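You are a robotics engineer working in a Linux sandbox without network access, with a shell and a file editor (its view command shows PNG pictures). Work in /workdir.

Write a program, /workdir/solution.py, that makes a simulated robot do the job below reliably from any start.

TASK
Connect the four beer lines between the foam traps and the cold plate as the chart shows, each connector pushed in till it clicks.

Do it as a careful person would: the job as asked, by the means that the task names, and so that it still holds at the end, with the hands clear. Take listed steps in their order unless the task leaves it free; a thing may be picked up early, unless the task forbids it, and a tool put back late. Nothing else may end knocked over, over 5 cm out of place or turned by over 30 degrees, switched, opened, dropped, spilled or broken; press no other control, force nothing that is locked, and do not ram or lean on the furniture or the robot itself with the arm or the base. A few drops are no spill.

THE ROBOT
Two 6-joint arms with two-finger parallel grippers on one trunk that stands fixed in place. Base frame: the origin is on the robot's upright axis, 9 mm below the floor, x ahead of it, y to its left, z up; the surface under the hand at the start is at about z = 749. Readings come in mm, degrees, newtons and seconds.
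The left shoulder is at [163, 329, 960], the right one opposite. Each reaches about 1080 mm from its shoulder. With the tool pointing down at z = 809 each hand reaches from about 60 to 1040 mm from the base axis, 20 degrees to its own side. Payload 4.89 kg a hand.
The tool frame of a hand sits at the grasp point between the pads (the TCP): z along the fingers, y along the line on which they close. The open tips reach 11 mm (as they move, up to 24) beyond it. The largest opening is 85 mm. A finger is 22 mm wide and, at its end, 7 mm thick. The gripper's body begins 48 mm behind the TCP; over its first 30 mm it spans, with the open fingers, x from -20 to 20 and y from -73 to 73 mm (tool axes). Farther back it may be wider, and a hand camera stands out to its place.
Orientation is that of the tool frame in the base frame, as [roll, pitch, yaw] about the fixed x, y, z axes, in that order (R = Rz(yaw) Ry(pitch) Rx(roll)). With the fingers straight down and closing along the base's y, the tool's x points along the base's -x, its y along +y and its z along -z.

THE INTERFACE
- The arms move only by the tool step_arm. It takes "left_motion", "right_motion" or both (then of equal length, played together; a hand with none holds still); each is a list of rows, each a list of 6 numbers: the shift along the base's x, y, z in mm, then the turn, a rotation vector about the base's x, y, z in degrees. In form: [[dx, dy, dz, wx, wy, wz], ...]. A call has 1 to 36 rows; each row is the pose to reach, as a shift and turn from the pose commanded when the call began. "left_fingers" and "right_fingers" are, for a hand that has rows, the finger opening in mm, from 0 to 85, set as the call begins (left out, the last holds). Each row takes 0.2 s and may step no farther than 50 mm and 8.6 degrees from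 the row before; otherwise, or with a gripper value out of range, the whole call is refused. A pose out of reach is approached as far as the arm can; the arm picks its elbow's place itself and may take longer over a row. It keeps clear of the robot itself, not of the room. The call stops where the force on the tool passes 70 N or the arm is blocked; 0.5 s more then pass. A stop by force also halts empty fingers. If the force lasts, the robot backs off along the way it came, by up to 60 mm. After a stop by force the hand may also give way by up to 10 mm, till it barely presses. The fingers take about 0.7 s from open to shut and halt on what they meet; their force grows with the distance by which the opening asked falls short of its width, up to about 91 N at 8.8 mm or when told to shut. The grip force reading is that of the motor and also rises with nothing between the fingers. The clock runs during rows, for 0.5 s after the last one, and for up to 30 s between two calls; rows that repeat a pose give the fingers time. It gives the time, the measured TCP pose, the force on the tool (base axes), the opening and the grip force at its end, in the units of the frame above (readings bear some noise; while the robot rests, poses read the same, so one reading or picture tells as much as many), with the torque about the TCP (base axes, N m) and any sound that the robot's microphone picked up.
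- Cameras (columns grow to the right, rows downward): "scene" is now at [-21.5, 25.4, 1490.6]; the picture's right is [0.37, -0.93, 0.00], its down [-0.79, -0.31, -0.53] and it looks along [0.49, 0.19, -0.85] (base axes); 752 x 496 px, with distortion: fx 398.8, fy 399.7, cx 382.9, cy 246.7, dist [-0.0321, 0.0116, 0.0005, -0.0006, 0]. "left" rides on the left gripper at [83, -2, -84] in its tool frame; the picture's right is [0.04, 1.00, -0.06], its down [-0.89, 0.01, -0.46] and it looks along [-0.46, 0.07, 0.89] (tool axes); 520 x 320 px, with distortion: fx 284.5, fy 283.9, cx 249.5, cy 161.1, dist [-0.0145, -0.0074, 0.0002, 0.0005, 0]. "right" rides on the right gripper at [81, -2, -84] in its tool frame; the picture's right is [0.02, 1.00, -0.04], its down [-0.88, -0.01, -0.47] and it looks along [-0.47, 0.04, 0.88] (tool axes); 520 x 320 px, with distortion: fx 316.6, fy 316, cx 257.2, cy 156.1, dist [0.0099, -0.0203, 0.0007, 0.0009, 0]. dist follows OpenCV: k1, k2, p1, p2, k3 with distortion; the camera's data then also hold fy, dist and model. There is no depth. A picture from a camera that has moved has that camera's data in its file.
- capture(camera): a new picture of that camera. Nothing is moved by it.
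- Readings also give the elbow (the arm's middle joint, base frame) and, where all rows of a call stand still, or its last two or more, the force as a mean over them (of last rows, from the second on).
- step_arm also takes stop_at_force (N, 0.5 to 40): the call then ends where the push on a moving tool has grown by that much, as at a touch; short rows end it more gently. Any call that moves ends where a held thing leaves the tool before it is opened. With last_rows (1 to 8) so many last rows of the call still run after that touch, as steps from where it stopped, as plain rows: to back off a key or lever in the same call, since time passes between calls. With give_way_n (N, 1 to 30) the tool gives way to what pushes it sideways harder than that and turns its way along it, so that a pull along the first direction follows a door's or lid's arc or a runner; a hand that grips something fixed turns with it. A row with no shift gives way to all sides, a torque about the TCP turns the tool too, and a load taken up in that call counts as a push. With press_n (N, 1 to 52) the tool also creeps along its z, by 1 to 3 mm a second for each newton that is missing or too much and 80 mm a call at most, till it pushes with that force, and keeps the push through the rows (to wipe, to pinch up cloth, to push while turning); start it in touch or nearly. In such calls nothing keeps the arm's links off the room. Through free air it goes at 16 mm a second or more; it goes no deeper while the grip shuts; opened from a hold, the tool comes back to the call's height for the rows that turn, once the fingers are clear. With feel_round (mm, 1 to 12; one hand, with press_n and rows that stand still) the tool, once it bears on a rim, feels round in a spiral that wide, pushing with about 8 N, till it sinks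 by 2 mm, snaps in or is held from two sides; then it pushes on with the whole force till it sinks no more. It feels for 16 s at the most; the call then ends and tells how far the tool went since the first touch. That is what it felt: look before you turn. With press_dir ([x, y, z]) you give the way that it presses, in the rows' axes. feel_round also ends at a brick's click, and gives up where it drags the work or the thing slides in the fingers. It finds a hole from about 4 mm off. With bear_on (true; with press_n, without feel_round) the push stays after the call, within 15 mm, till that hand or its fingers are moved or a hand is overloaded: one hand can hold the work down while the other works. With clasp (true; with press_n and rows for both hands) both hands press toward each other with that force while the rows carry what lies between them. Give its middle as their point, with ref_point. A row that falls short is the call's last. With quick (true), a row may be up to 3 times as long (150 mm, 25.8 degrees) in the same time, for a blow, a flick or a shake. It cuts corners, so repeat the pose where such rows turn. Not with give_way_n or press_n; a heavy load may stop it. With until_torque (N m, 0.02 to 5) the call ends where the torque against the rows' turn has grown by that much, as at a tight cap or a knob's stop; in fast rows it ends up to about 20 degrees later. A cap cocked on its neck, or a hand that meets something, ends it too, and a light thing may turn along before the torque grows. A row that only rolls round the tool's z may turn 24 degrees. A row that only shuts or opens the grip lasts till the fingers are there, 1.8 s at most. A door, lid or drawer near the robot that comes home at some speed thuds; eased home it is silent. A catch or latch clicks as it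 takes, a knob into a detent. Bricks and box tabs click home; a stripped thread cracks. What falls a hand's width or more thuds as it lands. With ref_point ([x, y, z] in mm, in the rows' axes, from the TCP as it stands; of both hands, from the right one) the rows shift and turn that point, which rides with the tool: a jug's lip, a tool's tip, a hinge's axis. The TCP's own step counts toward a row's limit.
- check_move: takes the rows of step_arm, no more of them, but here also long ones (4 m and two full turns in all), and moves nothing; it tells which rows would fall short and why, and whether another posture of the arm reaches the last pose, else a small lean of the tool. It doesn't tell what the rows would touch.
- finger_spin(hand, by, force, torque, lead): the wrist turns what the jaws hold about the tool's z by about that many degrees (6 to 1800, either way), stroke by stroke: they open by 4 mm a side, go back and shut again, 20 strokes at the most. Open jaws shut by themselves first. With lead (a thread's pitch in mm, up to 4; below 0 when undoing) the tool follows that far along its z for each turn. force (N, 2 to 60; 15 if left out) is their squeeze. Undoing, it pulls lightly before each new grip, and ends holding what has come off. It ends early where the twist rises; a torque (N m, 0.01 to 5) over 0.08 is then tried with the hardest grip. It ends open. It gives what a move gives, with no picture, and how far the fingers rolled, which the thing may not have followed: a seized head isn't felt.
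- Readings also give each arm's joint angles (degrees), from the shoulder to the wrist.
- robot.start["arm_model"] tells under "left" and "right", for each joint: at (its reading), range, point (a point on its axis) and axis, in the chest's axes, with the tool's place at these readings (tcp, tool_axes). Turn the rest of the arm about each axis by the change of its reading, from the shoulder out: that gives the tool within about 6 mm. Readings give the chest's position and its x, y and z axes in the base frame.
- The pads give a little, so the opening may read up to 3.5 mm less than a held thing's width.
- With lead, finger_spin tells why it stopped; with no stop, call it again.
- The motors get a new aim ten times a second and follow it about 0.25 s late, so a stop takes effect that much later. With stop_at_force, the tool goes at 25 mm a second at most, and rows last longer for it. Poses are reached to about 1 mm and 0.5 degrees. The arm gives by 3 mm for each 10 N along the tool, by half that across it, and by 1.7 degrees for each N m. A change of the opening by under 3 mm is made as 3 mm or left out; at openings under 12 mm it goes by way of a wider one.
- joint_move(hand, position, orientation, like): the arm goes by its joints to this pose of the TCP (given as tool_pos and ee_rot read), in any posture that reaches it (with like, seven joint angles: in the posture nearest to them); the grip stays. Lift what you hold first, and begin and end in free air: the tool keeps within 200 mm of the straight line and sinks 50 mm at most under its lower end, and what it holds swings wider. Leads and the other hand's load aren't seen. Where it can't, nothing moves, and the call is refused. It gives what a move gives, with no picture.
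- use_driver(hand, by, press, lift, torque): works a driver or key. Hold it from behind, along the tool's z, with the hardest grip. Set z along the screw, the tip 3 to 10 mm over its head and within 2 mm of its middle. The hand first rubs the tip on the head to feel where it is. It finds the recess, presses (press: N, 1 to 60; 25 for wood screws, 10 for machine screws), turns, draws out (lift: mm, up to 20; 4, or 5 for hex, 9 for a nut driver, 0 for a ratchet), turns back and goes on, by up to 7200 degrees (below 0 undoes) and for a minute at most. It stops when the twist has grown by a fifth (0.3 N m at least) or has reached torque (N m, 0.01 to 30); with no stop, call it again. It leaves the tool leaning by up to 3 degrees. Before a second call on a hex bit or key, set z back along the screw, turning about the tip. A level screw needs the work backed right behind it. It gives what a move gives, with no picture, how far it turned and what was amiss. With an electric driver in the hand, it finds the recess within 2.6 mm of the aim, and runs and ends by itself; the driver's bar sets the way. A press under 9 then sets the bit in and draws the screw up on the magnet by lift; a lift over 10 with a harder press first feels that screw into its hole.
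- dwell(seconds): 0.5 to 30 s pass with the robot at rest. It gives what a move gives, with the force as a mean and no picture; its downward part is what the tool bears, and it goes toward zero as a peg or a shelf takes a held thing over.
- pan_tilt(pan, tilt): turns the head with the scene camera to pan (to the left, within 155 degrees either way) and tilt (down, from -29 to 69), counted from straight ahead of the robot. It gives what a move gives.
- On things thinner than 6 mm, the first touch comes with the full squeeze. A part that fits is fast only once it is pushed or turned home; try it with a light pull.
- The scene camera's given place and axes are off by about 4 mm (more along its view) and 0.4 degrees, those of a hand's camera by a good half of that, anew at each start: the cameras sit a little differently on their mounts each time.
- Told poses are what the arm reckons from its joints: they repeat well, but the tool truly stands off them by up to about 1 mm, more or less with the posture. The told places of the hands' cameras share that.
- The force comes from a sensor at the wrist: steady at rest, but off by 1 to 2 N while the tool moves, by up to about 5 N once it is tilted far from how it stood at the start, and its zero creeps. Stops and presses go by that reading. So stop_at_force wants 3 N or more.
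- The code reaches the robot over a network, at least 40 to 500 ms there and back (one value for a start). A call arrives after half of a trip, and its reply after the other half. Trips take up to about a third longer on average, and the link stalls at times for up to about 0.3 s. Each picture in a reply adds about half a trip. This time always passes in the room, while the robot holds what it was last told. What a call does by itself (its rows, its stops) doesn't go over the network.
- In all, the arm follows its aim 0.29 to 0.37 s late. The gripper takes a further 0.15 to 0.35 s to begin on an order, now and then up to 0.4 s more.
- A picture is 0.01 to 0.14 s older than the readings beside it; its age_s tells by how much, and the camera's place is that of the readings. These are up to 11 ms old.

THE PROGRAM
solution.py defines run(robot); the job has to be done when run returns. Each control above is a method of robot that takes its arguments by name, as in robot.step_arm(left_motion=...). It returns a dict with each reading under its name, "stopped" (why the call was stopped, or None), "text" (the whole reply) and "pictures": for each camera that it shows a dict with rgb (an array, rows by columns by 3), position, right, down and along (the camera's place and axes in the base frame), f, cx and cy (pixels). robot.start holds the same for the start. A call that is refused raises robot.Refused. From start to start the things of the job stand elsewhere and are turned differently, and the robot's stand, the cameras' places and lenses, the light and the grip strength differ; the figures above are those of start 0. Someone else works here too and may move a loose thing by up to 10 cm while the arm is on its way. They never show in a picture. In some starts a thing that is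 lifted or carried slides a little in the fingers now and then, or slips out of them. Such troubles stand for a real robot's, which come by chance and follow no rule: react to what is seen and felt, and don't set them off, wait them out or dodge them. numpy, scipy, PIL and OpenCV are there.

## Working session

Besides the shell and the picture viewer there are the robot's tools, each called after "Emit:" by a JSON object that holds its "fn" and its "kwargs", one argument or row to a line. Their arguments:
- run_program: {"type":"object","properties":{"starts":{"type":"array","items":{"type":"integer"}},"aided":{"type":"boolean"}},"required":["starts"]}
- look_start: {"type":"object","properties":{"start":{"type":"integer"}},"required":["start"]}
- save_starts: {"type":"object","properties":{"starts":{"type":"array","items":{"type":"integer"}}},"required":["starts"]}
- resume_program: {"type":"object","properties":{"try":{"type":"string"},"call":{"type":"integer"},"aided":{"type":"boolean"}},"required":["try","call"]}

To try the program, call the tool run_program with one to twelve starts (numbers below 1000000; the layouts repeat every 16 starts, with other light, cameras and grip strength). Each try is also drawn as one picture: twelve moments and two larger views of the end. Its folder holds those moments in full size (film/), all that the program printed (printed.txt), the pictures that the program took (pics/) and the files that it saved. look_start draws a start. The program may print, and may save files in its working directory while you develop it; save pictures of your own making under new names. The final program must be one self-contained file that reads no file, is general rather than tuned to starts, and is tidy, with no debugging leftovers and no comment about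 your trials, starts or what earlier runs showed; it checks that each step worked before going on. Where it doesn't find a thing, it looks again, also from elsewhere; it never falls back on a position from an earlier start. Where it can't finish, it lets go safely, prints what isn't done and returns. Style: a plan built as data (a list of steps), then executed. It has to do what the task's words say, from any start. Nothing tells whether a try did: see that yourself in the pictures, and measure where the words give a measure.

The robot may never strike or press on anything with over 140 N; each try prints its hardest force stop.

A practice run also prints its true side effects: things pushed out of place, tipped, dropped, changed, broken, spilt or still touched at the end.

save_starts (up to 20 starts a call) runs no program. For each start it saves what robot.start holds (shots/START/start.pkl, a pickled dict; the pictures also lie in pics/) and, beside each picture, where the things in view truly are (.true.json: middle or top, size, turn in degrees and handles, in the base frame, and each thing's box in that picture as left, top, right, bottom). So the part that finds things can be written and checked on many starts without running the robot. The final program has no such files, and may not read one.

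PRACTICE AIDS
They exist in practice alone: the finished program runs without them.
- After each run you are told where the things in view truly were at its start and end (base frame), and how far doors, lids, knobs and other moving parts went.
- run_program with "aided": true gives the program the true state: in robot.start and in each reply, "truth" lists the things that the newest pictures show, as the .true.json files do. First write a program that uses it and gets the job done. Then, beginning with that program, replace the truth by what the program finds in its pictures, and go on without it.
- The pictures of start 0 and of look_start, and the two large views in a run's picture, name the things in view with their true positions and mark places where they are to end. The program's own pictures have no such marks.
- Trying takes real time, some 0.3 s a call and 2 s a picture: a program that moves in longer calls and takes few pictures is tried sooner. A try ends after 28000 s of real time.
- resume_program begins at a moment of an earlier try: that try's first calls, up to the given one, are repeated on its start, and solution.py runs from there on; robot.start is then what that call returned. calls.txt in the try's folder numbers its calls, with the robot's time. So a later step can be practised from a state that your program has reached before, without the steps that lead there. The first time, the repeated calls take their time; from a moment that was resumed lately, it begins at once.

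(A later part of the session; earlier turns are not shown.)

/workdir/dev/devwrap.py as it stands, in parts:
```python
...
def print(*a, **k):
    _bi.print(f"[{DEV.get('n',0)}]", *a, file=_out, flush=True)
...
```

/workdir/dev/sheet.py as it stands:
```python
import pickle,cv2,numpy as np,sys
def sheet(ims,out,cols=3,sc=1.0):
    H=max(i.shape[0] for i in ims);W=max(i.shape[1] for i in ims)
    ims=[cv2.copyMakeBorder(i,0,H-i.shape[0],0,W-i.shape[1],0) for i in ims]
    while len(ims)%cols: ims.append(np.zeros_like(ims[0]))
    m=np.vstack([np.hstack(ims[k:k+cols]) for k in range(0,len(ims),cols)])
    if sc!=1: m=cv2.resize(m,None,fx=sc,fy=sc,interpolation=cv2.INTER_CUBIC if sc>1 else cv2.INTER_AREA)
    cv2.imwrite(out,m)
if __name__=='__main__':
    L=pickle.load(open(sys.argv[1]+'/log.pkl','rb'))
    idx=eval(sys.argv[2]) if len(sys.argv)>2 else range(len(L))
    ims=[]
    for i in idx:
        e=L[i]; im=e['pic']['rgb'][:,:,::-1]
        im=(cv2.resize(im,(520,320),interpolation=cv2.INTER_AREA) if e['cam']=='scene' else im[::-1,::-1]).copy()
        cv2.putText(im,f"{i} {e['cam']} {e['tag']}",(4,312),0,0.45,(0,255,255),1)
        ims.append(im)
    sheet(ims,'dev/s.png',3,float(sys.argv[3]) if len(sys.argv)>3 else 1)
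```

View /workdir/runs/039_start118/film.png

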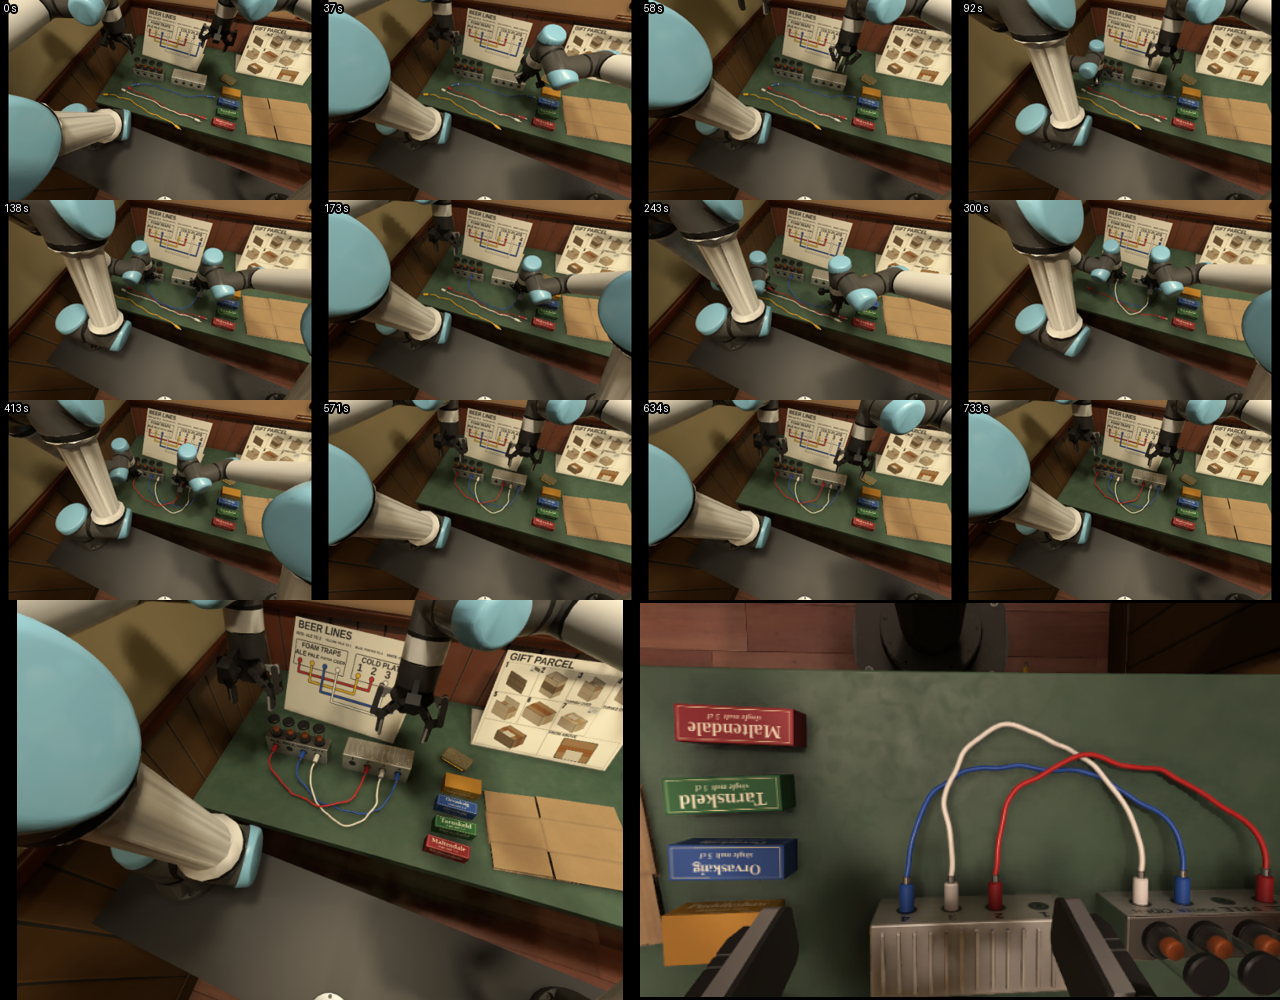

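```bash
cd /workdir && cat src/60_grips.py; cat dev/t_pics.py; ls runs/039_start118/pics/*.png | head -70 | xargs -n1 basename | tr '\n' ' '
```

```text
# --------------------------------------------------------------------------------------- grips

LEAN = 11.0
CARRY_HEIGHT = 75.0
# How the fingers may straddle a piece: the room to spare, the shift sideways, and the cost.
OPENINGS = ((14, 0, 0.0), (10, 0, 0.2), (6, 0, 0.6), (7, 3, 1.3), (7, -3, 1.3))
# Steps aside (inward, left, up) at the beginning and at the end of a way, the shortest first.
DETOURS = list(itertools.product((0, -35, -80, 40), (0, -70), (0, 45, 100, 170)))
DETOUR_PAIRS = sorted(itertools.product(DETOURS, repeat=2),
                      key=lambda pair: np.linalg.norm(pair, axis=1).sum())


@dataclass(eq=False)
class End:
    """One end of a line: its hand and socket, how it was last seen, and what was tried."""
    colour: str
    hand: str
    socket: int
    plugged: bool = False
    half_in: bool = False
    connector: Piece = None
    tube: list = field(default_factory=list)
    misses: list = field(default_factory=list)
    laid_at: list = field(default_factory=list)

    def __str__(self):
        return f"the {self.colour} line's connector for {SOCKET_NAMES[self.hand][self.socket]}"

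    @property
    def outermost(self):
        """The barrel, else the bit of tube nearest to it, or None if neither was seen."""
        return self.connector or next(iter(self.tube), None)

    def missed(self, piece, firm):
        return sum(firm == was_firm and np.linalg.norm(piece.centre - place) < 12
                   for place, was_firm in self.misses)


@dataclass(eq=False)
class Grip:
    """A way to take a piece. Only a firm one, square on the barrel, will do for plugging in."""
    end: End
    hand: str
    piece: Piece
    firm: bool
    lean: float
    gap: float
    pose: Pose
    cost: float
    propped_by: float = 0.0

    @property
    def near(self):
        return self.pose.drawn_back(16)

    @property
    def hover(self):
        return self.pose.drawn_back(80).shifted(25 * UP)

    @property
    def slant(self):
        """The level way in which the hand leans sideways, as long as the sine of that angle."""
        across = self.pose.axes[:, 1]
        return -across[2] * unit(across * [1, 1, 0])

    @property
    def by_the_tips(self):
        """Leaning so far, the upper finger hardly reaches the middle of what lies on the table."""
        return np.linalg.norm(self.slant) > 0.45

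    @property
    def lead(self):
        """How much of the line hangs between the fingers and the barrel."""
        if self.piece.radius > TUBE_RADIUS:
            return 0.0
        lead = np.linalg.norm(self.end.outermost.centre - self.piece.centre)
        if not self.end.connector:
            lead += max(TUBE_LENGTH - (len(self.end.tube) + 9) * TUBE_STEP, 25)
        return min(lead, 130.0)

    @property
    def tip(self):
        """The tip of the connector's pin, in the tool frame."""
        return self.pose.to_tool(self.piece.point(BARREL_LENGTH / 2 + PIN_LENGTH))


def grip_pose(piece, offset, heading, lean, roll):
    """The pose that has the piece between the pads, with the finger tips just off the table."""
    axes = tool_axes(heading, lean, roll)
    tips = box_points((-11, -piece.radius - 7, tip_reach(0)), (11, piece.radius + 7, tip_reach(0)))
    depth = (piece.radius + (tips @ axes[2]).min() - 0.7) / axes[2, 2]
    return pose_with(axes, [0, 0, depth], piece.point(*offset))


def landings(piece, top, firm):
    """Where the fingers can come down beside a piece: (cost, offset, opening, perched).

    Perched fingers stand on other tubes and reach only the upper half of a barrel.
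    """
    clutter = top.others(piece.colour) * top.seen
    loosely = not firm and piece.radius > TUBE_RADIUS
    bulky = top.wider_than(clutter, 13) + sum(top.pins.values()) - top.pins[piece.colour]
    for along in (-3, 11, -13, 28) if loosely else (-3, -6):
        radius = PIN_RADIUS if along > BARREL_LENGTH / 2 else piece.radius
        for room, across, cost in OPENINGS:
            a, b = np.meshgrid(np.arange(-12, 12.1), radius + np.arange(1.5, room / 2 + 7.5))
            under, beside = (piece.point(along + np.r_[a, a], across + np.r_[out, -out])
                             for out in (b, b + 4))
            area = top.at(clutter, under).sum()
            cost += abs(along) / 12 + min(top.at(clutter, beside).sum(), 90) / 60
            if area < 60:
                yield cost + area / 20, (along, across), 2 * radius + room, False
            elif loosely and radius > PIN_RADIUS and top.at(bulky, under).sum() < 30:
                yield cost + 3.0, (along, across), 2 * radius + room, True


class Planner:
    """Chooses poses that the arms reach and that keep clear of the blocks and the wall."""

    def __init__(self, arms, rig):
        self.arms, self.rig, self.frame = arms, rig, rig.frame

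    def fits(self, hand, pose, gap, margin=2.5):
        linkage, wall = self.arms.linkage[hand], WORK_AREA[1][1]
        if not linkage.reaches(pose):
            return False
        if self.frame.local(np.array(linkage.wrist(pose)))[:, 1].max() > wall - 76:
            return False
        points = pose.to_base(hand_points(gap))
        return (self.frame.local(points)[:, 1].max() < wall
                and self.rig.clearance(points) > margin)

    def leg_fits(self, hand, first, second, gap, margin=2.5):
        """The same for the straight way between two poses, but for its very beginning."""
        span = first.row_to(second)
        count = int(max(np.linalg.norm(span[:3]) / 16, np.linalg.norm(span[3:]) / 6) + 0.99)
        return all(self.fits(hand, first.toward(second, (k + 1) / count), gap, margin)
                   for k in range(count))

    def ways(self, hand, goal, gap):
        """Ways of three poses from where a hand is to a goal, the most direct first."""
        start = self.arms.aim[hand]

        def beside(pose, detour):
            return pose.shifted(self.frame.point(*detour) - self.frame.middle)

        @functools.lru_cache(maxsize=None)
        def leaves(detour):
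            return self.leg_fits(hand, start, beside(start, detour), gap)

        @functools.lru_cache(maxsize=None)
        def arrives(detour):
            return self.leg_fits(hand, goal, beside(goal, detour), gap)

        for out, back in DETOUR_PAIRS:
            path = [beside(start, out), beside(goal, back), goal]
            if leaves(out) and arrives(back) and self.leg_fits(hand, *path[:2], gap, 10.0):
                yield path

    def swing(self, pose):
        """How far a hand is turned to the left from facing the blocks."""
        return wrap(heading_of(pose.axes[:, 1]) - 90 - self.frame.heading)

    def hands_apart(self, poses):
        """Whether two poses, one for each hand, leave room between the grippers and wrists."""
        spines = []
        for hand, pose in poses.items():
            centre, forearm = self.arms.linkage[hand].wrist(pose)
            spines.append(np.vstack([np.linspace(pose.position, centre, 6), forearm,
                                     pose.to_base([50, 0, -90])]))
        return np.linalg.norm(spines[0][:, None] - spines[1], axis=2).min() > 165

    def overview(self, hand, shift=(0.0, 0.0)):
        """A pose from which a hand's camera sees its half of the table between open fingers."""
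        for lean, left in itertools.product((-17, -10, -3, 4, 12), (170, 145, 120)):
            target = self.frame.point(shift[0] - 150, SIDE[hand] * left + shift[1], 0)
            pose = self.arms.viewpoint(hand, target, tool_axes(self.frame.heading, lean), 410)
            if self.fits(hand, pose, 85):
                return pose
        raise Trouble(f"the {hand} hand cannot get above the lines")

    def aside(self, hand):
        """A pose in which a hand leaves the table to the other."""
        overview = self.overview(hand)
        for left, inward in itertools.product((230, 0), (0, -80, -160)):
            shift = inward * self.frame.inward + SIDE[hand] * left * self.frame.left
            pose = overview.shifted(shift + (0 if left else 180) * UP)
            if self.fits(hand, pose, 85):
                return pose
        return overview

    def mouth(self, grip):
        """The pose that has the held pin's tip at the mouth of its socket, or None."""
        socket, inward = self.rig.socket(grip.hand, grip.end.socket), self.frame.inward
        for roll in (0, 6, 12, -6, 18, -12):
            pose = pose_with(tool_axes(self.frame.heading, grip.lean, roll), grip.tip, socket)
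            near, home, pushed = (pose.shifted(depth * inward)
                                  for depth in (-9, PIN_LENGTH + abs(roll) / 4, PIN_LENGTH + 10))
            if (all(self.fits(grip.hand, p, 16, 0.0) for p in (self.standby(pose), near, home))
                    and self.arms.linkage[grip.hand].reaches(pushed)):
                return pose
        return None

    def standby(self, mouth):
        return mouth.shifted(-22 * self.frame.inward + 45 * UP)

    def best_grip(self, end, piece, top, firm, hands):
        """The cheapest grip on a piece that the hand can reach with room for its fingers."""
        if firm:
            stances = itertools.product(hands, (0,), (LEAN, 13, 16, 21, 26, 31),
                                        (0, 6, -6, 11, -11))
        else:
            rolls = (0, 8, 16, 23, 30, 36) if piece.radius > TUBE_RADIUS else (0, 8, 16)
            stances = itertools.product(hands, (0, 180), (LEAN, 0, 22, -11, 33),
                                        sorted({side * roll for roll in rolls for side in (-1, 1)}))
        options = []
        for stance, landing in itertools.product(stances, landings(piece, top, firm)):
            (hand, back, lean, roll), (cost, offset, gap, perched) = stance, landing
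            cost += abs(lean - LEAN) / 12 + abs(roll) / 8 + back / 180 + 5 * (hand != end.hand)
            if not perched or (lean == 0 and abs(roll) < 10):
                options.append((cost, hand, piece.heading + back, lean, roll, offset, gap))
        for cost, hand, heading, lean, roll, offset, gap in sorted(options):
            pose = grip_pose(piece, offset, heading, lean, roll)
            grip = Grip(end, hand, piece, firm, lean, gap, pose, cost + 3 * end.missed(piece, firm))
            if (abs(wrap(heading - self.frame.heading)) <= 150
                    and self.fits(hand, grip.pose, gap) and self.fits(hand, grip.hover, 36)
                    and self.leg_fits(hand, grip.pose, grip.hover, gap)
                    and (not firm or self.mouth(grip))):
                return grip
        return None

    def firm_grip(self, end, top):
        if end.connector is None or end.missed(end.connector, True) > 1:
            return None
        return self.best_grip(end, end.connector, top, True, [end.hand])

    def any_grip(self, end, top, hands=HANDS):
        """A grip by which an end can be laid elsewhere: on its barrel, or on the tube near it."""
        pieces = [(0.0, end.connector)] if end.connector else []
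        pieces += [(3.0 + k * TUBE_STEP / 30, piece) for k, piece in enumerate(end.tube[:40])
                   if k % 2 == 0 and piece.score > 0.4]
        best = None
        for extra, piece in pieces:
            if best and best.cost <= extra:
                break
            grip = self.best_grip(end, piece, top, False, hands)
            if grip and (best is None or grip.cost + extra < best.cost):
                best = replace(grip, cost=grip.cost + extra)
        return best

    def resting_poses(self, grip, top, far_end, tied, loops):
        """Poses that lay a held end on bare table where a firm grip will fit, the best first.

        Unless it is tied, the line's far end is pushed or drawn along. The loops are where other
        lines will lie. Each pose comes with the way that the connector will point.
        """
        piece, hand, loops = grip.piece, grip.end.hand, cKDTree(loops)

        def exposure(points):
            inward, left, _ = self.frame.local(points).T
            outside = (abs(left - 15) - 270).clip(0) + 3 * (BRINK - inward).clip(0)
            return (outside + (42 - loops.query(points)[0]).clip(0)) / 6

        room = ndimage.distance_transform_edt(np.pad(top.others(piece.colour) < 0.5, 1))
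        room = room[1:-1, 1:-1] * top.cell
        x, y, way = box_points((-215, -288, -30), (-47, 288, 135), (15, 49, 12)).T
        centres = self.frame.point(x, SIDE[hand] * y, BARREL_RADIUS)
        headings = self.frame.heading + SIDE[hand] * way
        free = np.min([top.at(room, centres + along * ahead(headings)) + slack for along, slack
                       in ((-45, 16), (-25, 8), (-10, 0), (10, 0), (30, 8))], axis=0)
        places = centres - grip.lead * ahead(headings) + (piece.radius - BARREL_RADIUS) * UP
        turns, moves = wrap(headings - piece.heading), np.linalg.norm(places - piece.centre, axis=1)
        spans = np.linalg.norm(centres - far_end.centre, axis=1)
        costs = (moves / 60 + 3 * (moves < 20) + abs(turns) / 35 + abs(way - 90) / 90
                 + (36 - free).clip(0) / 5 + (200 - y).clip(0) / 60 + (-170 - x).clip(0) / 30
                 + exposure(centres))
        tried = sum(np.linalg.norm(centres - place, axis=1) < 50 for place in grip.end.laid_at)
        costs += tried ** 2
        if tied:
            costs += (spans - TUBE_LENGTH + 50).clip(0) / 4
        else:
            span = np.linalg.norm(piece.point(grip.lead) - far_end.centre)
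            pushes = 0.9 * (span - spans).clip(0) - (spans - max(span, TUBE_LENGTH)).clip(0)
            costs += exposure(far_end.point(pushes))
            costs += pushes.clip(0) / 60
            if any(self.frame.local(bit.centre)[0] < BRINK
                   for bit in grip.end.tube[12:] or grip.end.tube[-1:]):
                costs += pushes.clip(0) / 8 - x / 50
        for k in np.argsort(costs)[:4000]:
            spin = turn(turns[k] * UP)
            pose = pose_with(spin @ grip.pose.axes, grip.pose.to_tool(piece.centre), places[k])
            laid = Piece(piece.colour, centres[k], headings[k], 1.0)
            if (abs(self.swing(grip.pose) + turns[k]) <= 155
                    and self.easy_to_take(hand, laid)
                    and self.fits(grip.hand, pose, grip.gap)
                    and self.fits(grip.hand, pose.shifted(100 * UP), grip.gap)):
                yield pose, ahead(headings[k])

    def easy_to_take(self, hand, connector):
        """Whether a firm grip fits even if the connector comes to lie a little off."""
        return any(all(self.fits(hand, pose.shifted(shift * self.frame.inward), 30)
                       for shift in (-10, 10))
                   for pose in (grip_pose(connector, (0, 0), connector.heading, 16, roll)
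                                for roll in (6, -6)))


# t_pics.py RUN REFRUN a b : surveys of an unlogged run as top views
from lib import *
d,ref=sys.argv[1:3]; a,b=map(int,sys.argv[3:5]); _,I,rig=load_run(ref)
def pic(n,c):
    f=f'{d}/pics/{n:03d}_{c}'
    if not os.path.exists(f+'.png'): return None
    p=json.load(open(f+'.json')); p['rgb']=cv2.imread(f+'.png')[:,:,::-1]; return View(p)
X,Y=np.meshgrid(np.arange(30,-300,-1.3),np.arange(400,-420,-1.3),indexing='ij'); P=rig.frame.point(X,Y,6); ims=[]; ns=[]
for n in range(1,3000):
    l,r=pic(n,'left'),pic(n+1,'right')
    if l and r:
        ns.append(n)
        if a<=n<=b:
            im=np.where((Y>0)[...,None],rect(l,P),rect(r,P)).copy(); cv2.putText(im,str(n),(4,im.shape[0]-6),0,.5,(255,255,255),1); ims.append(im)
print(ns); sheet(ims[:15],'dev/s.png',3,1.0)
000_left.png 000_right.png 000_scene.png 005_left.png 008_left.png 012_left.png 018_left.png 021_left.png 025_left.png 032_right.png 036_right.png 039_right.png 043_right.png 049_right.png 055_right.png 063_right.png 067_scene.png 073_left.png 074_right.png 078_left.png 081_left.png 094_right.png 097_right.png 180_left.png 181_right.png 185_left.png 188_left.png 199_right.png 202_right.png 283_left.png 284_right.png 287_left.png 290_left.png 302_right.png 305_right.png 386_left.png 387_right.png 392_left.png 393_right.png 399_left.png 400_right.png 405_left.png 406_right.png 411_left.png 412_right.png 417_left.png 418_right.png 423_left.png 424_right.png 430_left.png 431_right.png 436_left.png 437_right.png 442_left.png 443_right.png 448_left.png 449_right.png 454_left.png 455_right.png 460_left.png 461_right.png 467_left.png 468_right.png 473_left.png 474_right.png 479_left.png 480_right.png 485_left.png 486_right.png 491_left.png 
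```

```bash
cd /workdir && PYTHONPATH=dev:$PYTHONPATH python3 dev/t_pics.py runs/039_start118 runs/021_start70 0 390; ls runs/039_start118/film; sed -n 175,235p runs/039_start118/calls.txt | cut -c1-170
```

```text
[73, 180, 283, 386, 392, 399, 405, 411, 417, 423, 430, 436, 442, 448, 454, 460, 467, 473, 479, 485, 491, 497, 504, 510, 516, 522, 528, 534, 541, 547, 553, 559, 565, 571, 577, 584, 590, 596, 602, 608, 614, 620, 627, 633, 639, 645, 651, 657]
00_0s.png
01_37s.png
02_58s.png
03_92s.png
04_138s.png
05_173s.png
06_243s.png
07_300s.png
08_413s.png
09_571s.png
10_634s.png
11_733s.png
175 244.9 s step_arm
176 246.0 s step_arm
177 248.1 s step_arm
178 249.6 s step_arm
179 250.7 s step_arm
180 251.8 s step_arm
181 255.8 s step_arm
182 256.1 s check_move
183 256.3 s check_move
184 265.2 s step_arm
185 268.2 s step_arm
186 269.3 s step_arm
187 270.4 s step_arm
188 271.5 s step_arm
189 272.6 s step_arm
190 276.1 s step_arm
191 277.4 s step_arm
192 278.6 s step_arm
193 279.7 s step_arm
194 280.8 s step_arm
195 281.9 s step_arm
196 283.0 s step_arm
197 285.3 s step_arm
198 286.6 s step_arm
199 287.9 s step_arm
200 289.1 s step_arm
201 290.3 s step_arm
202 291.4 s step_arm
203 293.0 s step_arm
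204 294.3 s step_arm
205 295.4 s step_arm
206 296.6 s step_arm
207 298.1 s step_arm
208 299.4 s step_arm
209 300.4 s step_arm
210 302.1 s step_arm
211 304.0 s step_arm
212 305.1 s step_arm
213 308.1 s step_arm
214 308.4 s check_move
215 310.8 s step_arm
216 312.5 s step_arm
217 315.5 s step_arm
218 316.6 s step_arm
219 320.4 s step_arm
220 321.7 s step_arm
221 323.3 s step_arm
222 324.4 s step_arm
223 325.5 s step_arm
224 327.9 s step_arm
225 329.2 s step_arm
226 330.5 s step_arm
227 331.8 s step_arm
228 332.9 s step_arm
229 333.9 s step_arm
230 335.6 s step_arm
231 336.9 s step_arm
232 338.4 s step_arm
233 339.5 s step_arm
234 340.6 s step_arm
235 342.1 s step_arm
```

View /workdir/dev/s.png

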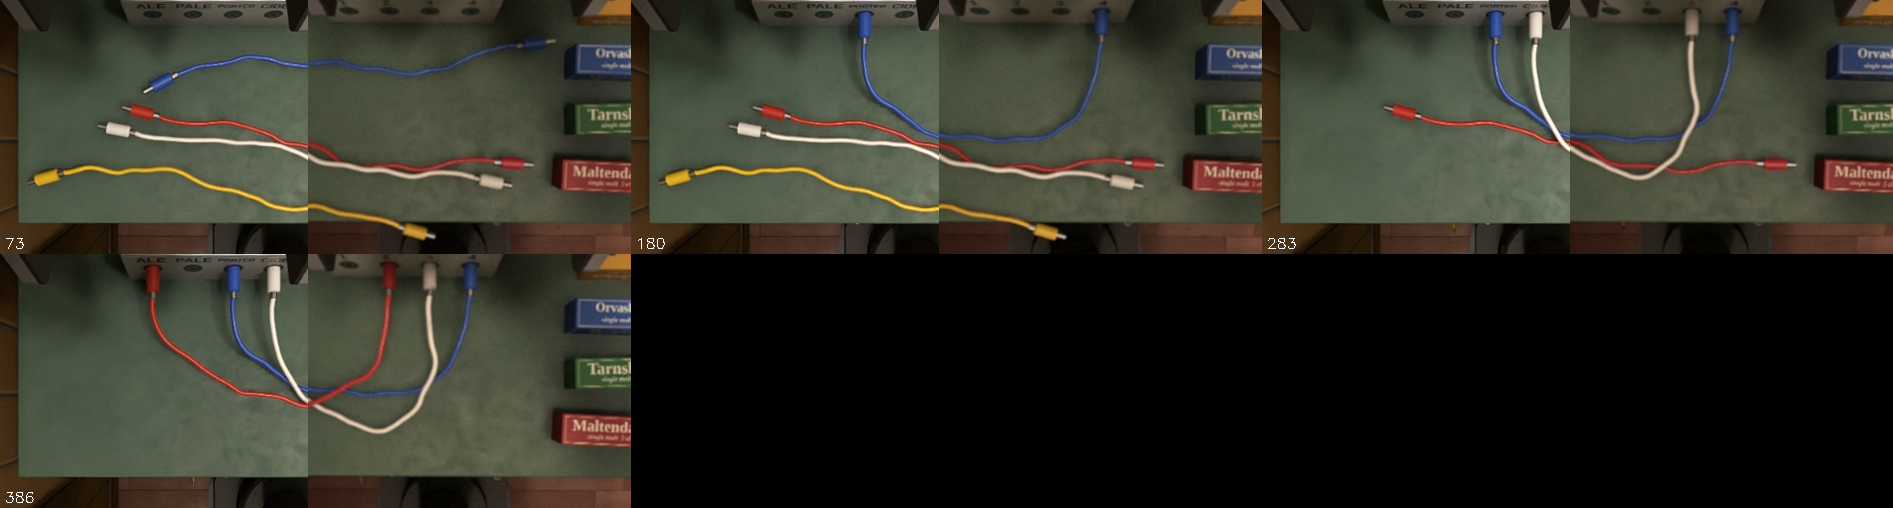

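```bash
cd /workdir && sed -n 296,325p src/70_job.py; grep -n "BRINK\|WORK_AREA\|EDGE" src/*.py; cat src/40_table.py
```

```text
    def take(self, grip):
        try:
            grip = self.look_closely(grip)
            self.close_on(grip)
        except Trouble:
            grip.end.misses.append((grip.piece.centre, grip.firm))
            raise

    def land(self, grip):
        """Lower the open fingers round the piece. Gives how far above their place they stop."""
        self.arms.settle(grip.hand, grip.near, 0.8)
        touched = self.arms.go(grip.hand, grip.pose, step=3, stop_at_force=7)
        pose = self.arms.pose(grip.hand)
        if touched:
            self.arms.go(grip.hand, pose.shifted(UP))
        return pose.position[2] - grip.pose.position[2]

    def press_level(self, grip):
        """Hold a propped barrel lightly and press it onto the table, so that it turns level."""
        self.arms.set_fingers(grip.hand, 2 * BARREL_RADIUS - 2)
        self.arms.go(grip.hand, grip.pose.shifted(-(grip.propped_by + 8) * UP), step=1.5,
                     stop_at_force=24)
        print('  pressed', grip.propped_by, np.array(grip.pose.row_to(self.arms.pose(grip.hand))), self.arms.force(grip.hand), self.arms.gap(grip.hand))  #DBG
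        self.arms.go(grip.hand, self.arms.pose(grip.hand).shifted(UP))

    def close_on(self, grip):
        arms, hand, piece = self.arms, grip.hand, grip.piece
        grip = replace(grip, pose=grip.pose.shifted(grip.propped_by * UP))
        arms.go(hand, grip.hover.toward(grip.near, 0.4), grip.near, fingers=grip.gap, step=20)
        short = self.land(grip)
src/10_head.py:39:WORK_AREA = (-274.0, -400.0), (70.0, 376.0)
src/10_head.py:40:EDGE = -258.0
src/10_head.py:41:BRINK = EDGE + 22
src/40_table.py:76:        low, high = np.maximum(low, WORK_AREA[0]), np.minimum(high, WORK_AREA[1])
src/40_table.py:97:        paint["red"] *= self.x > EDGE  # the floor has a like hue
src/40_table.py:118:        unknown = ~seen | (self.x < EDGE + 8)
src/40_table.py:189:        return (self.frame.local(piece.centre)[0] > EDGE - 4
src/40_table.py:240:        return np.maximum(self.clutter - 2 * own, rest).clip(0, 1) * (self.x > EDGE + 8)
src/60_grips.py:124:        linkage, wall = self.arms.linkage[hand], WORK_AREA[1][1]
src/60_grips.py:261:            outside = (abs(left - 15) - 270).clip(0) + 3 * (BRINK - inward).clip(0)
src/60_grips.py:286:            if any(self.frame.local(bit.centre)[0] < BRINK
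src/70_job.py:190:        self.top = TopView(self.rig.frame, *WORK_AREA, 2.0)
src/70_job.py:421:        if not tied and self.rig.frame.local(far_end.centre)[0] < BRINK + trail:
src/70_job.py:540:            if self.rig.frame.local(other.connector.centre)[0] < BRINK:
# --------------------------------------------------------------------------- lines on the table

def ramp(values, low, high):
    return np.clip((values - low) / (high - low), 0.0, 1.0)


def peaks(score, least, apart):
    """The cells where a map is highest within some distance, the highest first."""
    tops = (score == ndimage.maximum_filter(score, 5)) & (score > least)
    found = []
    for cell in np.argwhere(tops)[np.argsort(-score[tops])[:200]]:
        if all(np.linalg.norm(cell - other) > apart for other in found):
            found.append(cell)
    return [tuple(cell) for cell in found]


def chroma(rgb):
    """Red and blue against green, as log ratios."""
    logs = np.log(rgb + 4.0 + 0.08 * rgb.max(-1, keepdims=True))
    return logs[..., ::2] - logs[..., 1:2]


def strong_colours(tint, slack=0.0):
    """How surely a chroma, counted from that of the background, is red, yellow or blue."""
    redder, bluer = tint[..., 0], tint[..., 1]
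    hue, depth = np.degrees(np.arctan2(bluer, redder)), np.hypot(redder, bluer)
    return {"red": ramp(depth, 0.3, 0.65) * ramp(abs(hue) - slack, 38, 26),
            "yellow": ramp(depth, 0.15, 0.45) * ramp(abs(hue + 72) - slack, 32, 22),
            "blue": ramp(depth, 0.22, 0.5) * ramp(abs(hue - 105) - slack, 35, 24)}


def looks_empty(view, mouth, hiding):
    """Whether the socket at this frame's origin shows as a dark, colourless spot on its face."""
    barrel = mouth.point(*box_points((-4, -4, 2), (-1, 4, 5), (3, 4, 3)).T)
    face = mouth.point(0, *np.meshgrid([-26, -22, -18, 18, 22, 26], [-5, 0, 5])).reshape(-1, 3)
    if not view.sees_past(barrel, hiding).all():
        return False
    barrel, face = view.colours(barrel).mean(0), view.colours(face).mean(0)
    return barrel.max() < 0.9 * face.max() and np.linalg.norm(chroma(barrel) - chroma(face)) < 0.4


@dataclass(eq=False)
class Piece:
    """A barrel or a bit of tube on the table; heading is toward the line's end."""
    colour: str
    centre: np.ndarray
    heading: float
    score: float
    radius: float = BARREL_RADIUS
    to_camera: np.ndarray = None

    def point(self, along, across=0.0):
        along, across = (np.asarray(a, float)[..., None] for a in (along, across))
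        return self.centre + along * ahead(self.heading) + across * ahead(self.heading + 90)


def on_its_pin(first, second):
    """From two sightings: the place under a barrel, and how far its pin props its middle up."""
    planes = [np.cross(piece.to_camera, ahead(piece.heading)) for piece in (first, second)]
    axis = unit(np.cross(*planes))
    axis *= np.sign(axis @ ahead(first.heading))
    dip = -np.degrees(np.arcsin(axis[2]))
    rise = -axis[2] * BARREL_LENGTH / 2 + max(PIN_RADIUS - BARREL_RADIUS - axis[2] * PIN_LENGTH, 0)
    places = [piece.centre + rise * (piece.to_camera / piece.to_camera[2] - UP)
              for piece in (first, second)]
    print('  side', round(dip), round(np.linalg.norm(places[0] - places[1]), 1))  #DBG
    if not 9.5 < dip < 50 or np.linalg.norm(places[0] - places[1]) > 8:
        return first, 0.0
    return replace(first, centre=places[0], heading=heading_of(axis)), rise


class TopView:
    """Pictures redrawn from above: for each cell, the lines' colours and whether it is bare."""

    def __init__(self, frame, low, high, cell):
        low, high = np.maximum(low, WORK_AREA[0]), np.minimum(high, WORK_AREA[1])
        self.frame, self.low, self.cell = frame, low, cell
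        self.x, self.y = np.meshgrid(*(np.arange(a, b, cell) for a, b in zip(low, high)),
                                     indexing="ij")
        self.points = frame.point(self.x, self.y, BARREL_RADIUS)
        self.paint = {colour: np.zeros(self.x.shape, np.float32) for colour in COLOURS}
        self.clutter = np.ones(self.x.shape, np.float32)
        self.seen = np.zeros(self.x.shape, np.float32)
        self.sights = np.zeros(self.points.shape, np.float32)

    def add(self, view, hiding, table_chroma=None):
        """Draw in a view, less what the convex shapes hide. Gives the table's chroma in it."""
        seen = view.sees_past(self.points, hiding)
        if seen.sum() < 100:
            return table_chroma
        rgb = view.colours(self.points, 0.8)
        if table_chroma is None:
            middle = seen & (abs(self.x + 130) < 110) & (abs(self.y) < 280)
            table_chroma = np.median(chroma(rgb)[middle if middle.sum() > 100 else seen], axis=0)
        tint = chroma(rgb) - table_chroma
        paint = strong_colours(tint)
        paint["red"] *= self.x > EDGE  # the floor has a like hue
        glaring = ramp(rgb[..., :2].min(2), 200, 225) * ramp(tint[..., 1], -0.04, -0.14)
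        paint["yellow"] = np.maximum(paint["yellow"], glaring)
        # Deep shade has the hue of the yellow line, but is not brighter than what lies round it.
        shade = (tint[..., 1] < 0) * (tint[..., 0] > -0.1) * (rgb[..., 0] < np.median(rgb[seen, 0]))
        paint["yellow"] *= ramp(self.brighter(rgb[..., 0], seen), 0.08, 0.35)
        pale = self.brighter(rgb[..., 1:].mean(2), seen) + 0.6 * tint.sum(2).clip(None, 0.25)
        paint["white"] = (ramp(pale, 0.2, 0.42) * ramp(tint.sum(2), 0.0, 0.12)
                          * ramp(sum(paint.values()), 0.7, 0.2))
        odd = ramp(np.linalg.norm(tint, axis=2), 0.3, 0.55) * ~shade
        clutter = np.maximum(odd, sum(paint.values()))
        sights = unit(view.position - self.points)
        better = seen & (sights[..., 2] > self.sights[..., 2])
        for old, new in [(self.clutter, clutter), (self.seen, seen), (self.sights, sights)]:
            old[better] = new[better]
        for colour in COLOURS:
            self.paint[colour][better] = paint[colour][better]
        return table_chroma

    def brighter(self, channel, seen):
        """The log ratio of a channel to its surroundings."""
        unknown = ~seen | (self.x < EDGE + 8)
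        nearest = ndimage.distance_transform_edt(unknown, return_indices=True)[1]
        light = np.log(channel + 6.0)
        table = (45 * light[tuple(nearest)]).astype(np.uint8)
        return seen * (light - cv2.medianBlur(table, int(52 / self.cell) | 1) / 45.0)

    def at(self, image, points, outside=0.0):
        index = (self.frame.local(points)[..., :2] - self.low) / self.cell
        return ndimage.map_coordinates(image, np.moveaxis(index, -1, 0), order=1, cval=outside)

    def stencil(self, heading, patches):
        """A filter that adds up weighted means over (along, across, weight) rectangles."""
        steps = np.arange(-int(52 / self.cell), int(52 / self.cell) + 1) * self.cell
        x, y = np.meshgrid(steps, steps, indexing="ij")
        c, s, _ = ahead(heading - self.frame.heading)
        kernel = np.zeros(x.shape, np.float32)
        for along, across, weight in patches:
            patch = np.ones(x.shape)
            for value, (low, high) in ((c * x + s * y, along), (c * y - s * x, across)):
                patch *= ramp(np.minimum(value - low, high - value), -self.cell / 2, self.cell / 2)
            kernel += weight * patch / patch.sum()
        return kernel

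    def barrels(self):
        return {colour: self.connectors(colour) for colour in COLOURS}

    def pins(self):
        """Where the barrels' pins must lie; they mirror the table and hardly show themselves."""
        maps = {colour: np.zeros(self.x.shape, np.float32) for colour in COLOURS}
        for piece in itertools.chain(*self.barrels.values()):
            along, across, _ = Row(piece.centre, piece.heading).local(self.points).T
            maps[piece.colour].T[(along > 0) & (along < BARREL_LENGTH / 2 + PIN_LENGTH)
                                 & (abs(across) < PIN_RADIUS + 0.5)] = 1
        return maps

    def connectors(self, colour):
        """Barrels, the clearest first: wider than the tube behind them, with none of it ahead."""
        patches = [((-14, 14), (-4, 4), 0.3), ((16, 24), (-8, 8), -0.3), ((24, 44), (-9, 9), -0.7),
                   ((-46, -26), (-4, 4), 0.45)]
        for along, (inner, outer), weight in [((-14, 14), (4, 7.5), 0.45),
                                              ((-15, 15), (9.5, 15), -0.6),
                                              ((-26, -17), (6, 13), -0.25)]:
            patches += [(along, (inner, outer), weight), (along, (-outer, -inner), weight)]
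        headings = np.arange(0, 360, 10)
        scores = np.array([cv2.filter2D(self.paint[colour], -1, self.stencil(heading, patches),
                                        borderType=cv2.BORDER_CONSTANT) for heading in headings])
        best, way = scores.max(0), headings[scores.argmax(0)]
        found = [self.centred(Piece(colour, self.points[cell], way[cell], best[cell],
                                    to_camera=self.sights[cell]))
                 for cell in peaks(best, 1.0, 45 / self.cell)]
        return [piece for piece in found if self.is_barrel(piece)]

    def centred(self, piece):
        """The barrel, moved and turned onto the middle of its colour."""
        along, across = np.meshgrid(np.arange(-21, 21.1), np.arange(-10.5, 11))
        for _ in range(6):
            paint = self.at(self.paint[piece.colour], piece.point(along, across)) + 1e-6
            rear, front = (np.average(across, weights=paint * (abs(along - middle) < 6))
                           for middle in (-7, 7))
            forward = np.average(along, weights=paint * (abs(across) > 4))
            piece = replace(piece, centre=piece.point(forward, (rear + front) / 2),
                            heading=piece.heading + 0.5 * np.degrees((front - rear) / 14))
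        return piece

    def is_barrel(self, piece):
        """Whether a piece lies on the table, is wide enough, and is no part of a larger thing."""
        paint = self.paint[piece.colour]
        along, across = np.meshgrid(np.arange(-10, 10.1), np.arange(-13, 13.1))
        ring = piece.centre + np.arange(20, 46, 3)[:, None, None] * ahead(np.arange(0, 360, 5))
        return (self.frame.local(piece.centre)[0] > EDGE - 4
                and np.median(self.at(paint, piece.point(along, across)).sum(0)) > 11.5
                and self.at(paint, ring).sum() < 0.25 * self.at(self.seen, ring).sum())

    def follow(self, connector):
        """Bits of the tube, one to a step, from a connector back along its line."""
        fine, coarse = (cv2.GaussianBlur(self.paint[connector.colour], (0, 0), blur / self.cell)
                        for blur in (3.0, 12.0))
        ridge = fine * ramp(coarse, 0.55, 0.42)
        bends = np.array([-28, -16, -7, 0, 7, 16, 28])
        behind = -BARREL_LENGTH / 2 - FERRULE_LENGTH
        places = connector.point(behind, np.arange(-15, 16, 3))[:, None]
        headings = np.full((len(places), 1), connector.heading, float)
        gains = np.zeros(len(places))
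        for _ in range(int(TUBE_LENGTH / TUBE_STEP)):
            parent = np.repeat(np.arange(len(gains)), len(bends))
            bend = np.tile(bends, len(gains))
            heading = headings[parent, -1] + bend
            place = places[parent, -1] - TUBE_STEP * ahead(heading)
            visited = np.linalg.norm(places[parent] - place[:, None], axis=2) < 0.8 * TUBE_STEP
            gain = gains[parent] + self.at(ridge, place) - (bend / 45) ** 2 - visited.any(1)
            order = np.argsort(-gain)
            _, first = np.unique(np.c_[place / 3, heading / 10][order].round(), axis=0,
                                 return_index=True)
            keep = order[np.sort(first)[:80]]
            places = np.concatenate([places[parent[keep]], place[keep, None]], axis=1)
            headings, gains = np.c_[headings[parent[keep]], heading[keep]], gain[keep]
        scores = self.at(ridge, places[0])
        last = np.argmax(np.cumsum(scores - 0.25))
        smooth = ndimage.gaussian_filter1d(headings[0], 1.0)
        centres = places[0] - (BARREL_RADIUS - TUBE_RADIUS) * UP
        return [Piece(connector.colour, centres[k], smooth[k], scores[k], TUBE_RADIUS)
                for k in range(2, last)]

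    def tube_near(self, piece):
        """The bit of tube that lies about where this one was seen, or None."""
        along, across = np.meshgrid(np.arange(-12, 12.1, 2), np.arange(-4, 4.1))
        weights, best = np.exp(-(across / 3) ** 2), None
        for shift, swing in itertools.product(np.arange(-10, 10.1, 0.5), range(-24, 25, 4)):
            moved = replace(piece, centre=piece.point(0, shift), heading=piece.heading + swing)
            paint = self.at(self.paint[piece.colour], moved.point(along, across))
            moved.score = np.average(paint, weights=weights)
            if moved.score > (best.score if best else 0.5):
                best = moved
        return best

    def others(self, colour):
        """The map of all that is not bare table, less the line of this colour."""
        own = cv2.dilate(self.paint[colour], np.ones((int(5 / self.cell) | 1,) * 2))
        rest = sum(self.paint[name] + self.pins[name] for name in COLOURS if name != colour)
        rest += self.wider_than(self.paint[colour], 24)
        return np.maximum(self.clutter - 2 * own, rest).clip(0, 1) * (self.x > EDGE + 8)

    def wider_than(self, image, width):
        disc = cv2.getStructuringElement(cv2.MORPH_ELLIPSE, (int(width / self.cell) | 1,) * 2)
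        return cv2.morphologyEx(image, cv2.MORPH_OPEN, disc)
```

```bash
cd /workdir && python3 - <<'E'
import cv2, numpy as np
d='runs/039_start118/'
ims=[cv2.imread(d+f) for f in ('film/06_243s.png','film/07_300s.png')]
print([i.shape for i in ims])
a=np.hstack(ims)
b=np.hstack([cv2.imread(d+'pics/'+f) for f in ('181_right.png','199_right.png','202_right.png')])
b=cv2.resize(b,(a.shape[1],int(b.shape[0]*a.shape[1]/b.shape[1])))
cv2.imwrite('dev/s.png',np.vstack([a,b]))
E
ls runs | grep -E "start(6|22|38|54|70|86|102)$" | tr '\n' ' '
```

```text
[(400, 640, 3), (400, 640, 3)]
013_start6 014_start6 018_start22 019_start70 021_start70 021_start86 023_start102 
```

View /workdir/dev/s.png

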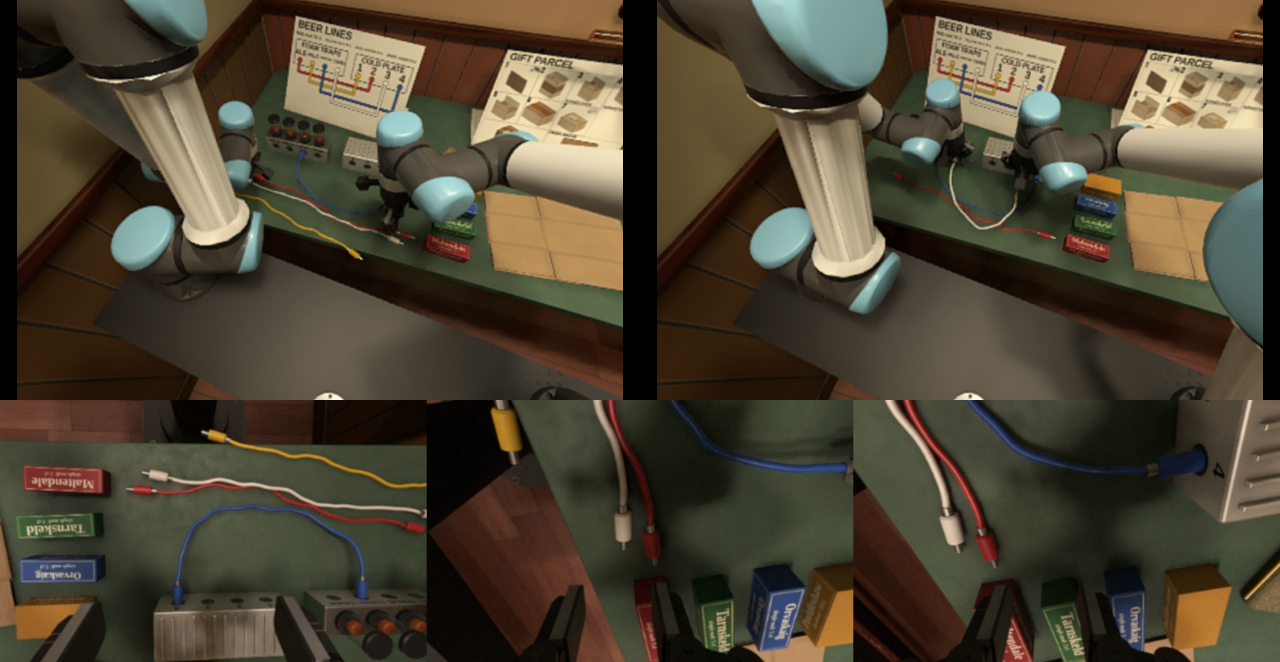

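```bash
cd /workdir && cat dev/lib.py; cat dev/t_seq.py; ls dev; cat dev/devwrap.py; ls runs/*/log.pkl | wc -l
```

```text
import glob,sys,pickle,json,os
sys.path.insert(0,'/workdir/dev')
exec(compile(''.join(open(f).read() for f in sorted(glob.glob('/workdir/src/*.py'))),'src','exec'))
from sheet import sheet
np.set_printoptions(precision=1,suppress=True,linewidth=170,legacy='1.25')
def shots(): return sorted(int(p.split('/')[-2]) for p in glob.glob('/workdir/shots/*/start.pkl'))
def shot(i): return pickle.load(open(f'/workdir/shots/{i}/start.pkl','rb'))
def truth(i):
    seen={}
    for f in glob.glob(f'/workdir/shots/{i}/pics/*.true.json'):
        for t in json.load(open(f))['things']:
            if 'centre' in t: seen[(t['name'],tuple(t['centre']))]=t
    return list(seen.values())
def rect(v,P):
    m=v.project(P).astype('f4'); return cv2.remap(np.clip(v.rgb,0,255).astype('u1')[:,:,::-1],m[...,0],m[...,1],cv2.INTER_CUBIC)
_rows=pickle.load(open('/workdir/dev/rows.pkl','rb'))
def rig_of(i):
    (a,_),(b,_)=_rows[i]; return Row((a+b)/2,heading_of(a-b)-90)
def pose_of(read,hand):
    return Pose(np.array(read[hand+'_tool_pos'],float),Rotation.from_euler('xyz',read[hand+'_ee_rot'],degrees=True).as_matrix())
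def hiding(read,rig):
    return rig.outlines()+[pose_of(read,h).to_base(finger_points(read[h+'_finger_gap'],s)) for h in HANDS for s in(-1,1)]
BGR=dict(red=(0,0,255),yellow=(0,255,255),blue=(255,80,0),white=(255,255,255))
def draw_top(top,pieces=(),T=(),sc=1.5):
    im=(top.seen*60)[...,None]*np.array([.6,1,.6])+ (top.clutter.clip(0,1)*top.seen)[...,None]*np.array([60,-30,60])
    for c in COLOURS: im=im*(1-top.paint[c][...,None])+top.paint[c][...,None]*np.array(BGR[c])
    im=cv2.resize(im.clip(0,255).astype('u1')[::-1,::-1],None,fx=sc,fy=sc)
    def px(p):
        i=(top.frame.local(p)[:2]-top.low)/top.cell; return (int(im.shape[1]-(i[1]+.5)*sc),int(im.shape[0]-(i[0]+.5)*sc))
    for p in pieces:
        cv2.line(im,px(p.centre),px(p.point(35)),(0,255,0),1); cv2.circle(im,px(p.centre),2,(0,160,0),-1); cv2.putText(im,f'{p.score:.2f}',px(p.point(0,14)),0,.35,BGR[p.colour])
    for p in T: cv2.circle(im,px(p.centre),1,(0,0,0) if p.score>.4 else (0,255,0),-1)
    return im
def load_run(d):
    L=pickle.load(open(d+'/log.pkl','rb')); I=pickle.load(open(d+'/info.pkl','rb'))
    return L,I,Rig(*[Row(*I['rows'][h]) for h in HANDS])
# t_seq.py RUN [a b]: all surveys of a run as photo top views, with the next step
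from lib import *
import re
d=sys.argv[1]; L,I,rig=load_run(d); a,b=(map(int,sys.argv[2:4]) if len(sys.argv)>2 else (0,9999)); ims=[]
steps=[(int(m[1]),m[2]) for l in open(d+'/out.txt') if (m:=re.match(r"\[(\d+)\] STEP (.*)",l))]
S=[e for e in L if 'survey' in e['stack']]
X,Y=np.meshgrid(np.arange(30,-300,-1.3),np.arange(400,-420,-1.3),indexing='ij'); P=rig.frame.point(X,Y,6)
for f,g in zip(S[::2],S[1::2]):
    if not a<=g['n']<=b: continue
    im=np.where((Y>0)[...,None],rect(View(f['pic'],f['corr']),P),rect(View(g['pic'],g['corr']),P)).copy()
    s=next((w for n,w in steps if n==g['n']),'').replace("line's connector for ",'')
    cv2.putText(im,f"{g['n']} {s}",(4,im.shape[0]-6),0,.5,(255,255,255),1); ims.append(im)
sheet(ims[:15],"dev/s.png",3,0.8)
S.sh
base0.py
calls.py
cam0.py
col.py
devwrap.py
ed.py
ends.sh
fake.py
g.py
ins.py
job_old.py
lib.py
m0.png
m1.png
m2.png
m3.png
m4.png
map.py
mk_dip.py
mkresume.py
mont.py
o.sh
rows.pkl
s.png
s2.png
seat.py
sheet.py
stops.py
sum.sh
t_aside.py
t_chart.py
t_close.py
t_dip.py
t_empty.py
t_floor.py
t_held.py
t_lay.py
t_moment.py
t_pics.py
t_px.py
t_reg.py
t_ring.py
t_roll.py
t_rows.py
t_seq.py
t_sock.py
t_spot.py
t_top.py
tr.py
wall.py
wall2.py
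z.png
z.py
z2.png


# ---- development wrapper
import pickle as _pk, sys as _sys, traceback as _tb, builtins as _bi
DEV = {'tag': ''}
np.set_printoptions(precision=1, suppress=True, linewidth=200)
_out = open('out.txt', 'w')
def print(*a, **k):
    _bi.print(f"[{DEV.get('n',0)}]", *a, file=_out, flush=True)
def TRUTH(c):
    return [(t['centre'], t.get('tilt')) for t in (DEV.get('truth') or []) if t['name'] == c + ' connector']
np.set_printoptions(legacy='1.25')
class _Proxy:
    def __init__(s, r):
        s._r = r; s.start = r.start; s.Refused = r.Refused; s.log = []; s.calls = []; s.last = r.start
    def __getattr__(s, name):
        f = getattr(s._r, name)
        def call(**kw):
            DEV['n'] = DEV.get('n', 0) + 1
            r = f(**kw)
            st = []; fr = _sys._getframe(1)
            while fr and fr.f_code.co_name != 'run':
                st.append(fr.f_code.co_name); fr = fr.f_back
            st = [x for x in st if x not in ('look', 'play', 'move', 'go') and x[0] != '<']
            if name == 'capture':
                job = DEV.get('job'); c = kw['camera']; DEV['truth'] = r.get('truth')
                s.log.append(dict(tag=f"#{DEV['n']} {DEV['tag']} " + '/'.join(st[:2]), kind=DEV['tag'], stack=st, n=DEV['n'], cam=c, pic=r['pictures'][c], truth=r.get('truth'), ctx=DEV.get('ctx'),
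                                  corr=job.arms.correction[c].copy() if job else np.zeros(6),
                                  read={k: v for k, v in s.last.items() if k not in ('pictures', 'arm_model', 'truth', 'text')}))
            elif 'left_tool_pos' in r:
                s.last = r
                s.calls.append(dict(n=DEV['n'], name=name, stack=st, kw={k: (v[-1] if 'motion' in k else v) for k, v in kw.items()},
                                    read={k: v for k, v in r.items() if k not in ('pictures', 'arm_model', 'truth', 'text')}))
            return r
        return call
_init = Job.__init__
def _job_init(self, *a, **k):
    _init(self, *a, **k); DEV['job'] = self
Job.__init__ = _job_init
_run = run
def run(robot):
    p = _Proxy(robot)
    try:
        _run(p)
    except Exception:
        print('CRASH', _tb.format_exc()); _bi.print('CRASH')
    job = DEV.get('job')
    _pk.dump(p.log, open('log.pkl', 'wb'))
    _pk.dump(dict(calls=p.calls, rows={h: (r.middle, r.heading, r.pitch) for h, r in job.rig.rows.items()}, corr=job.arms.correction,
                  table=getattr(job, 'table', None), chart=getattr(job, 'chart', None)), open('info.pkl', 'wb'))
102
```

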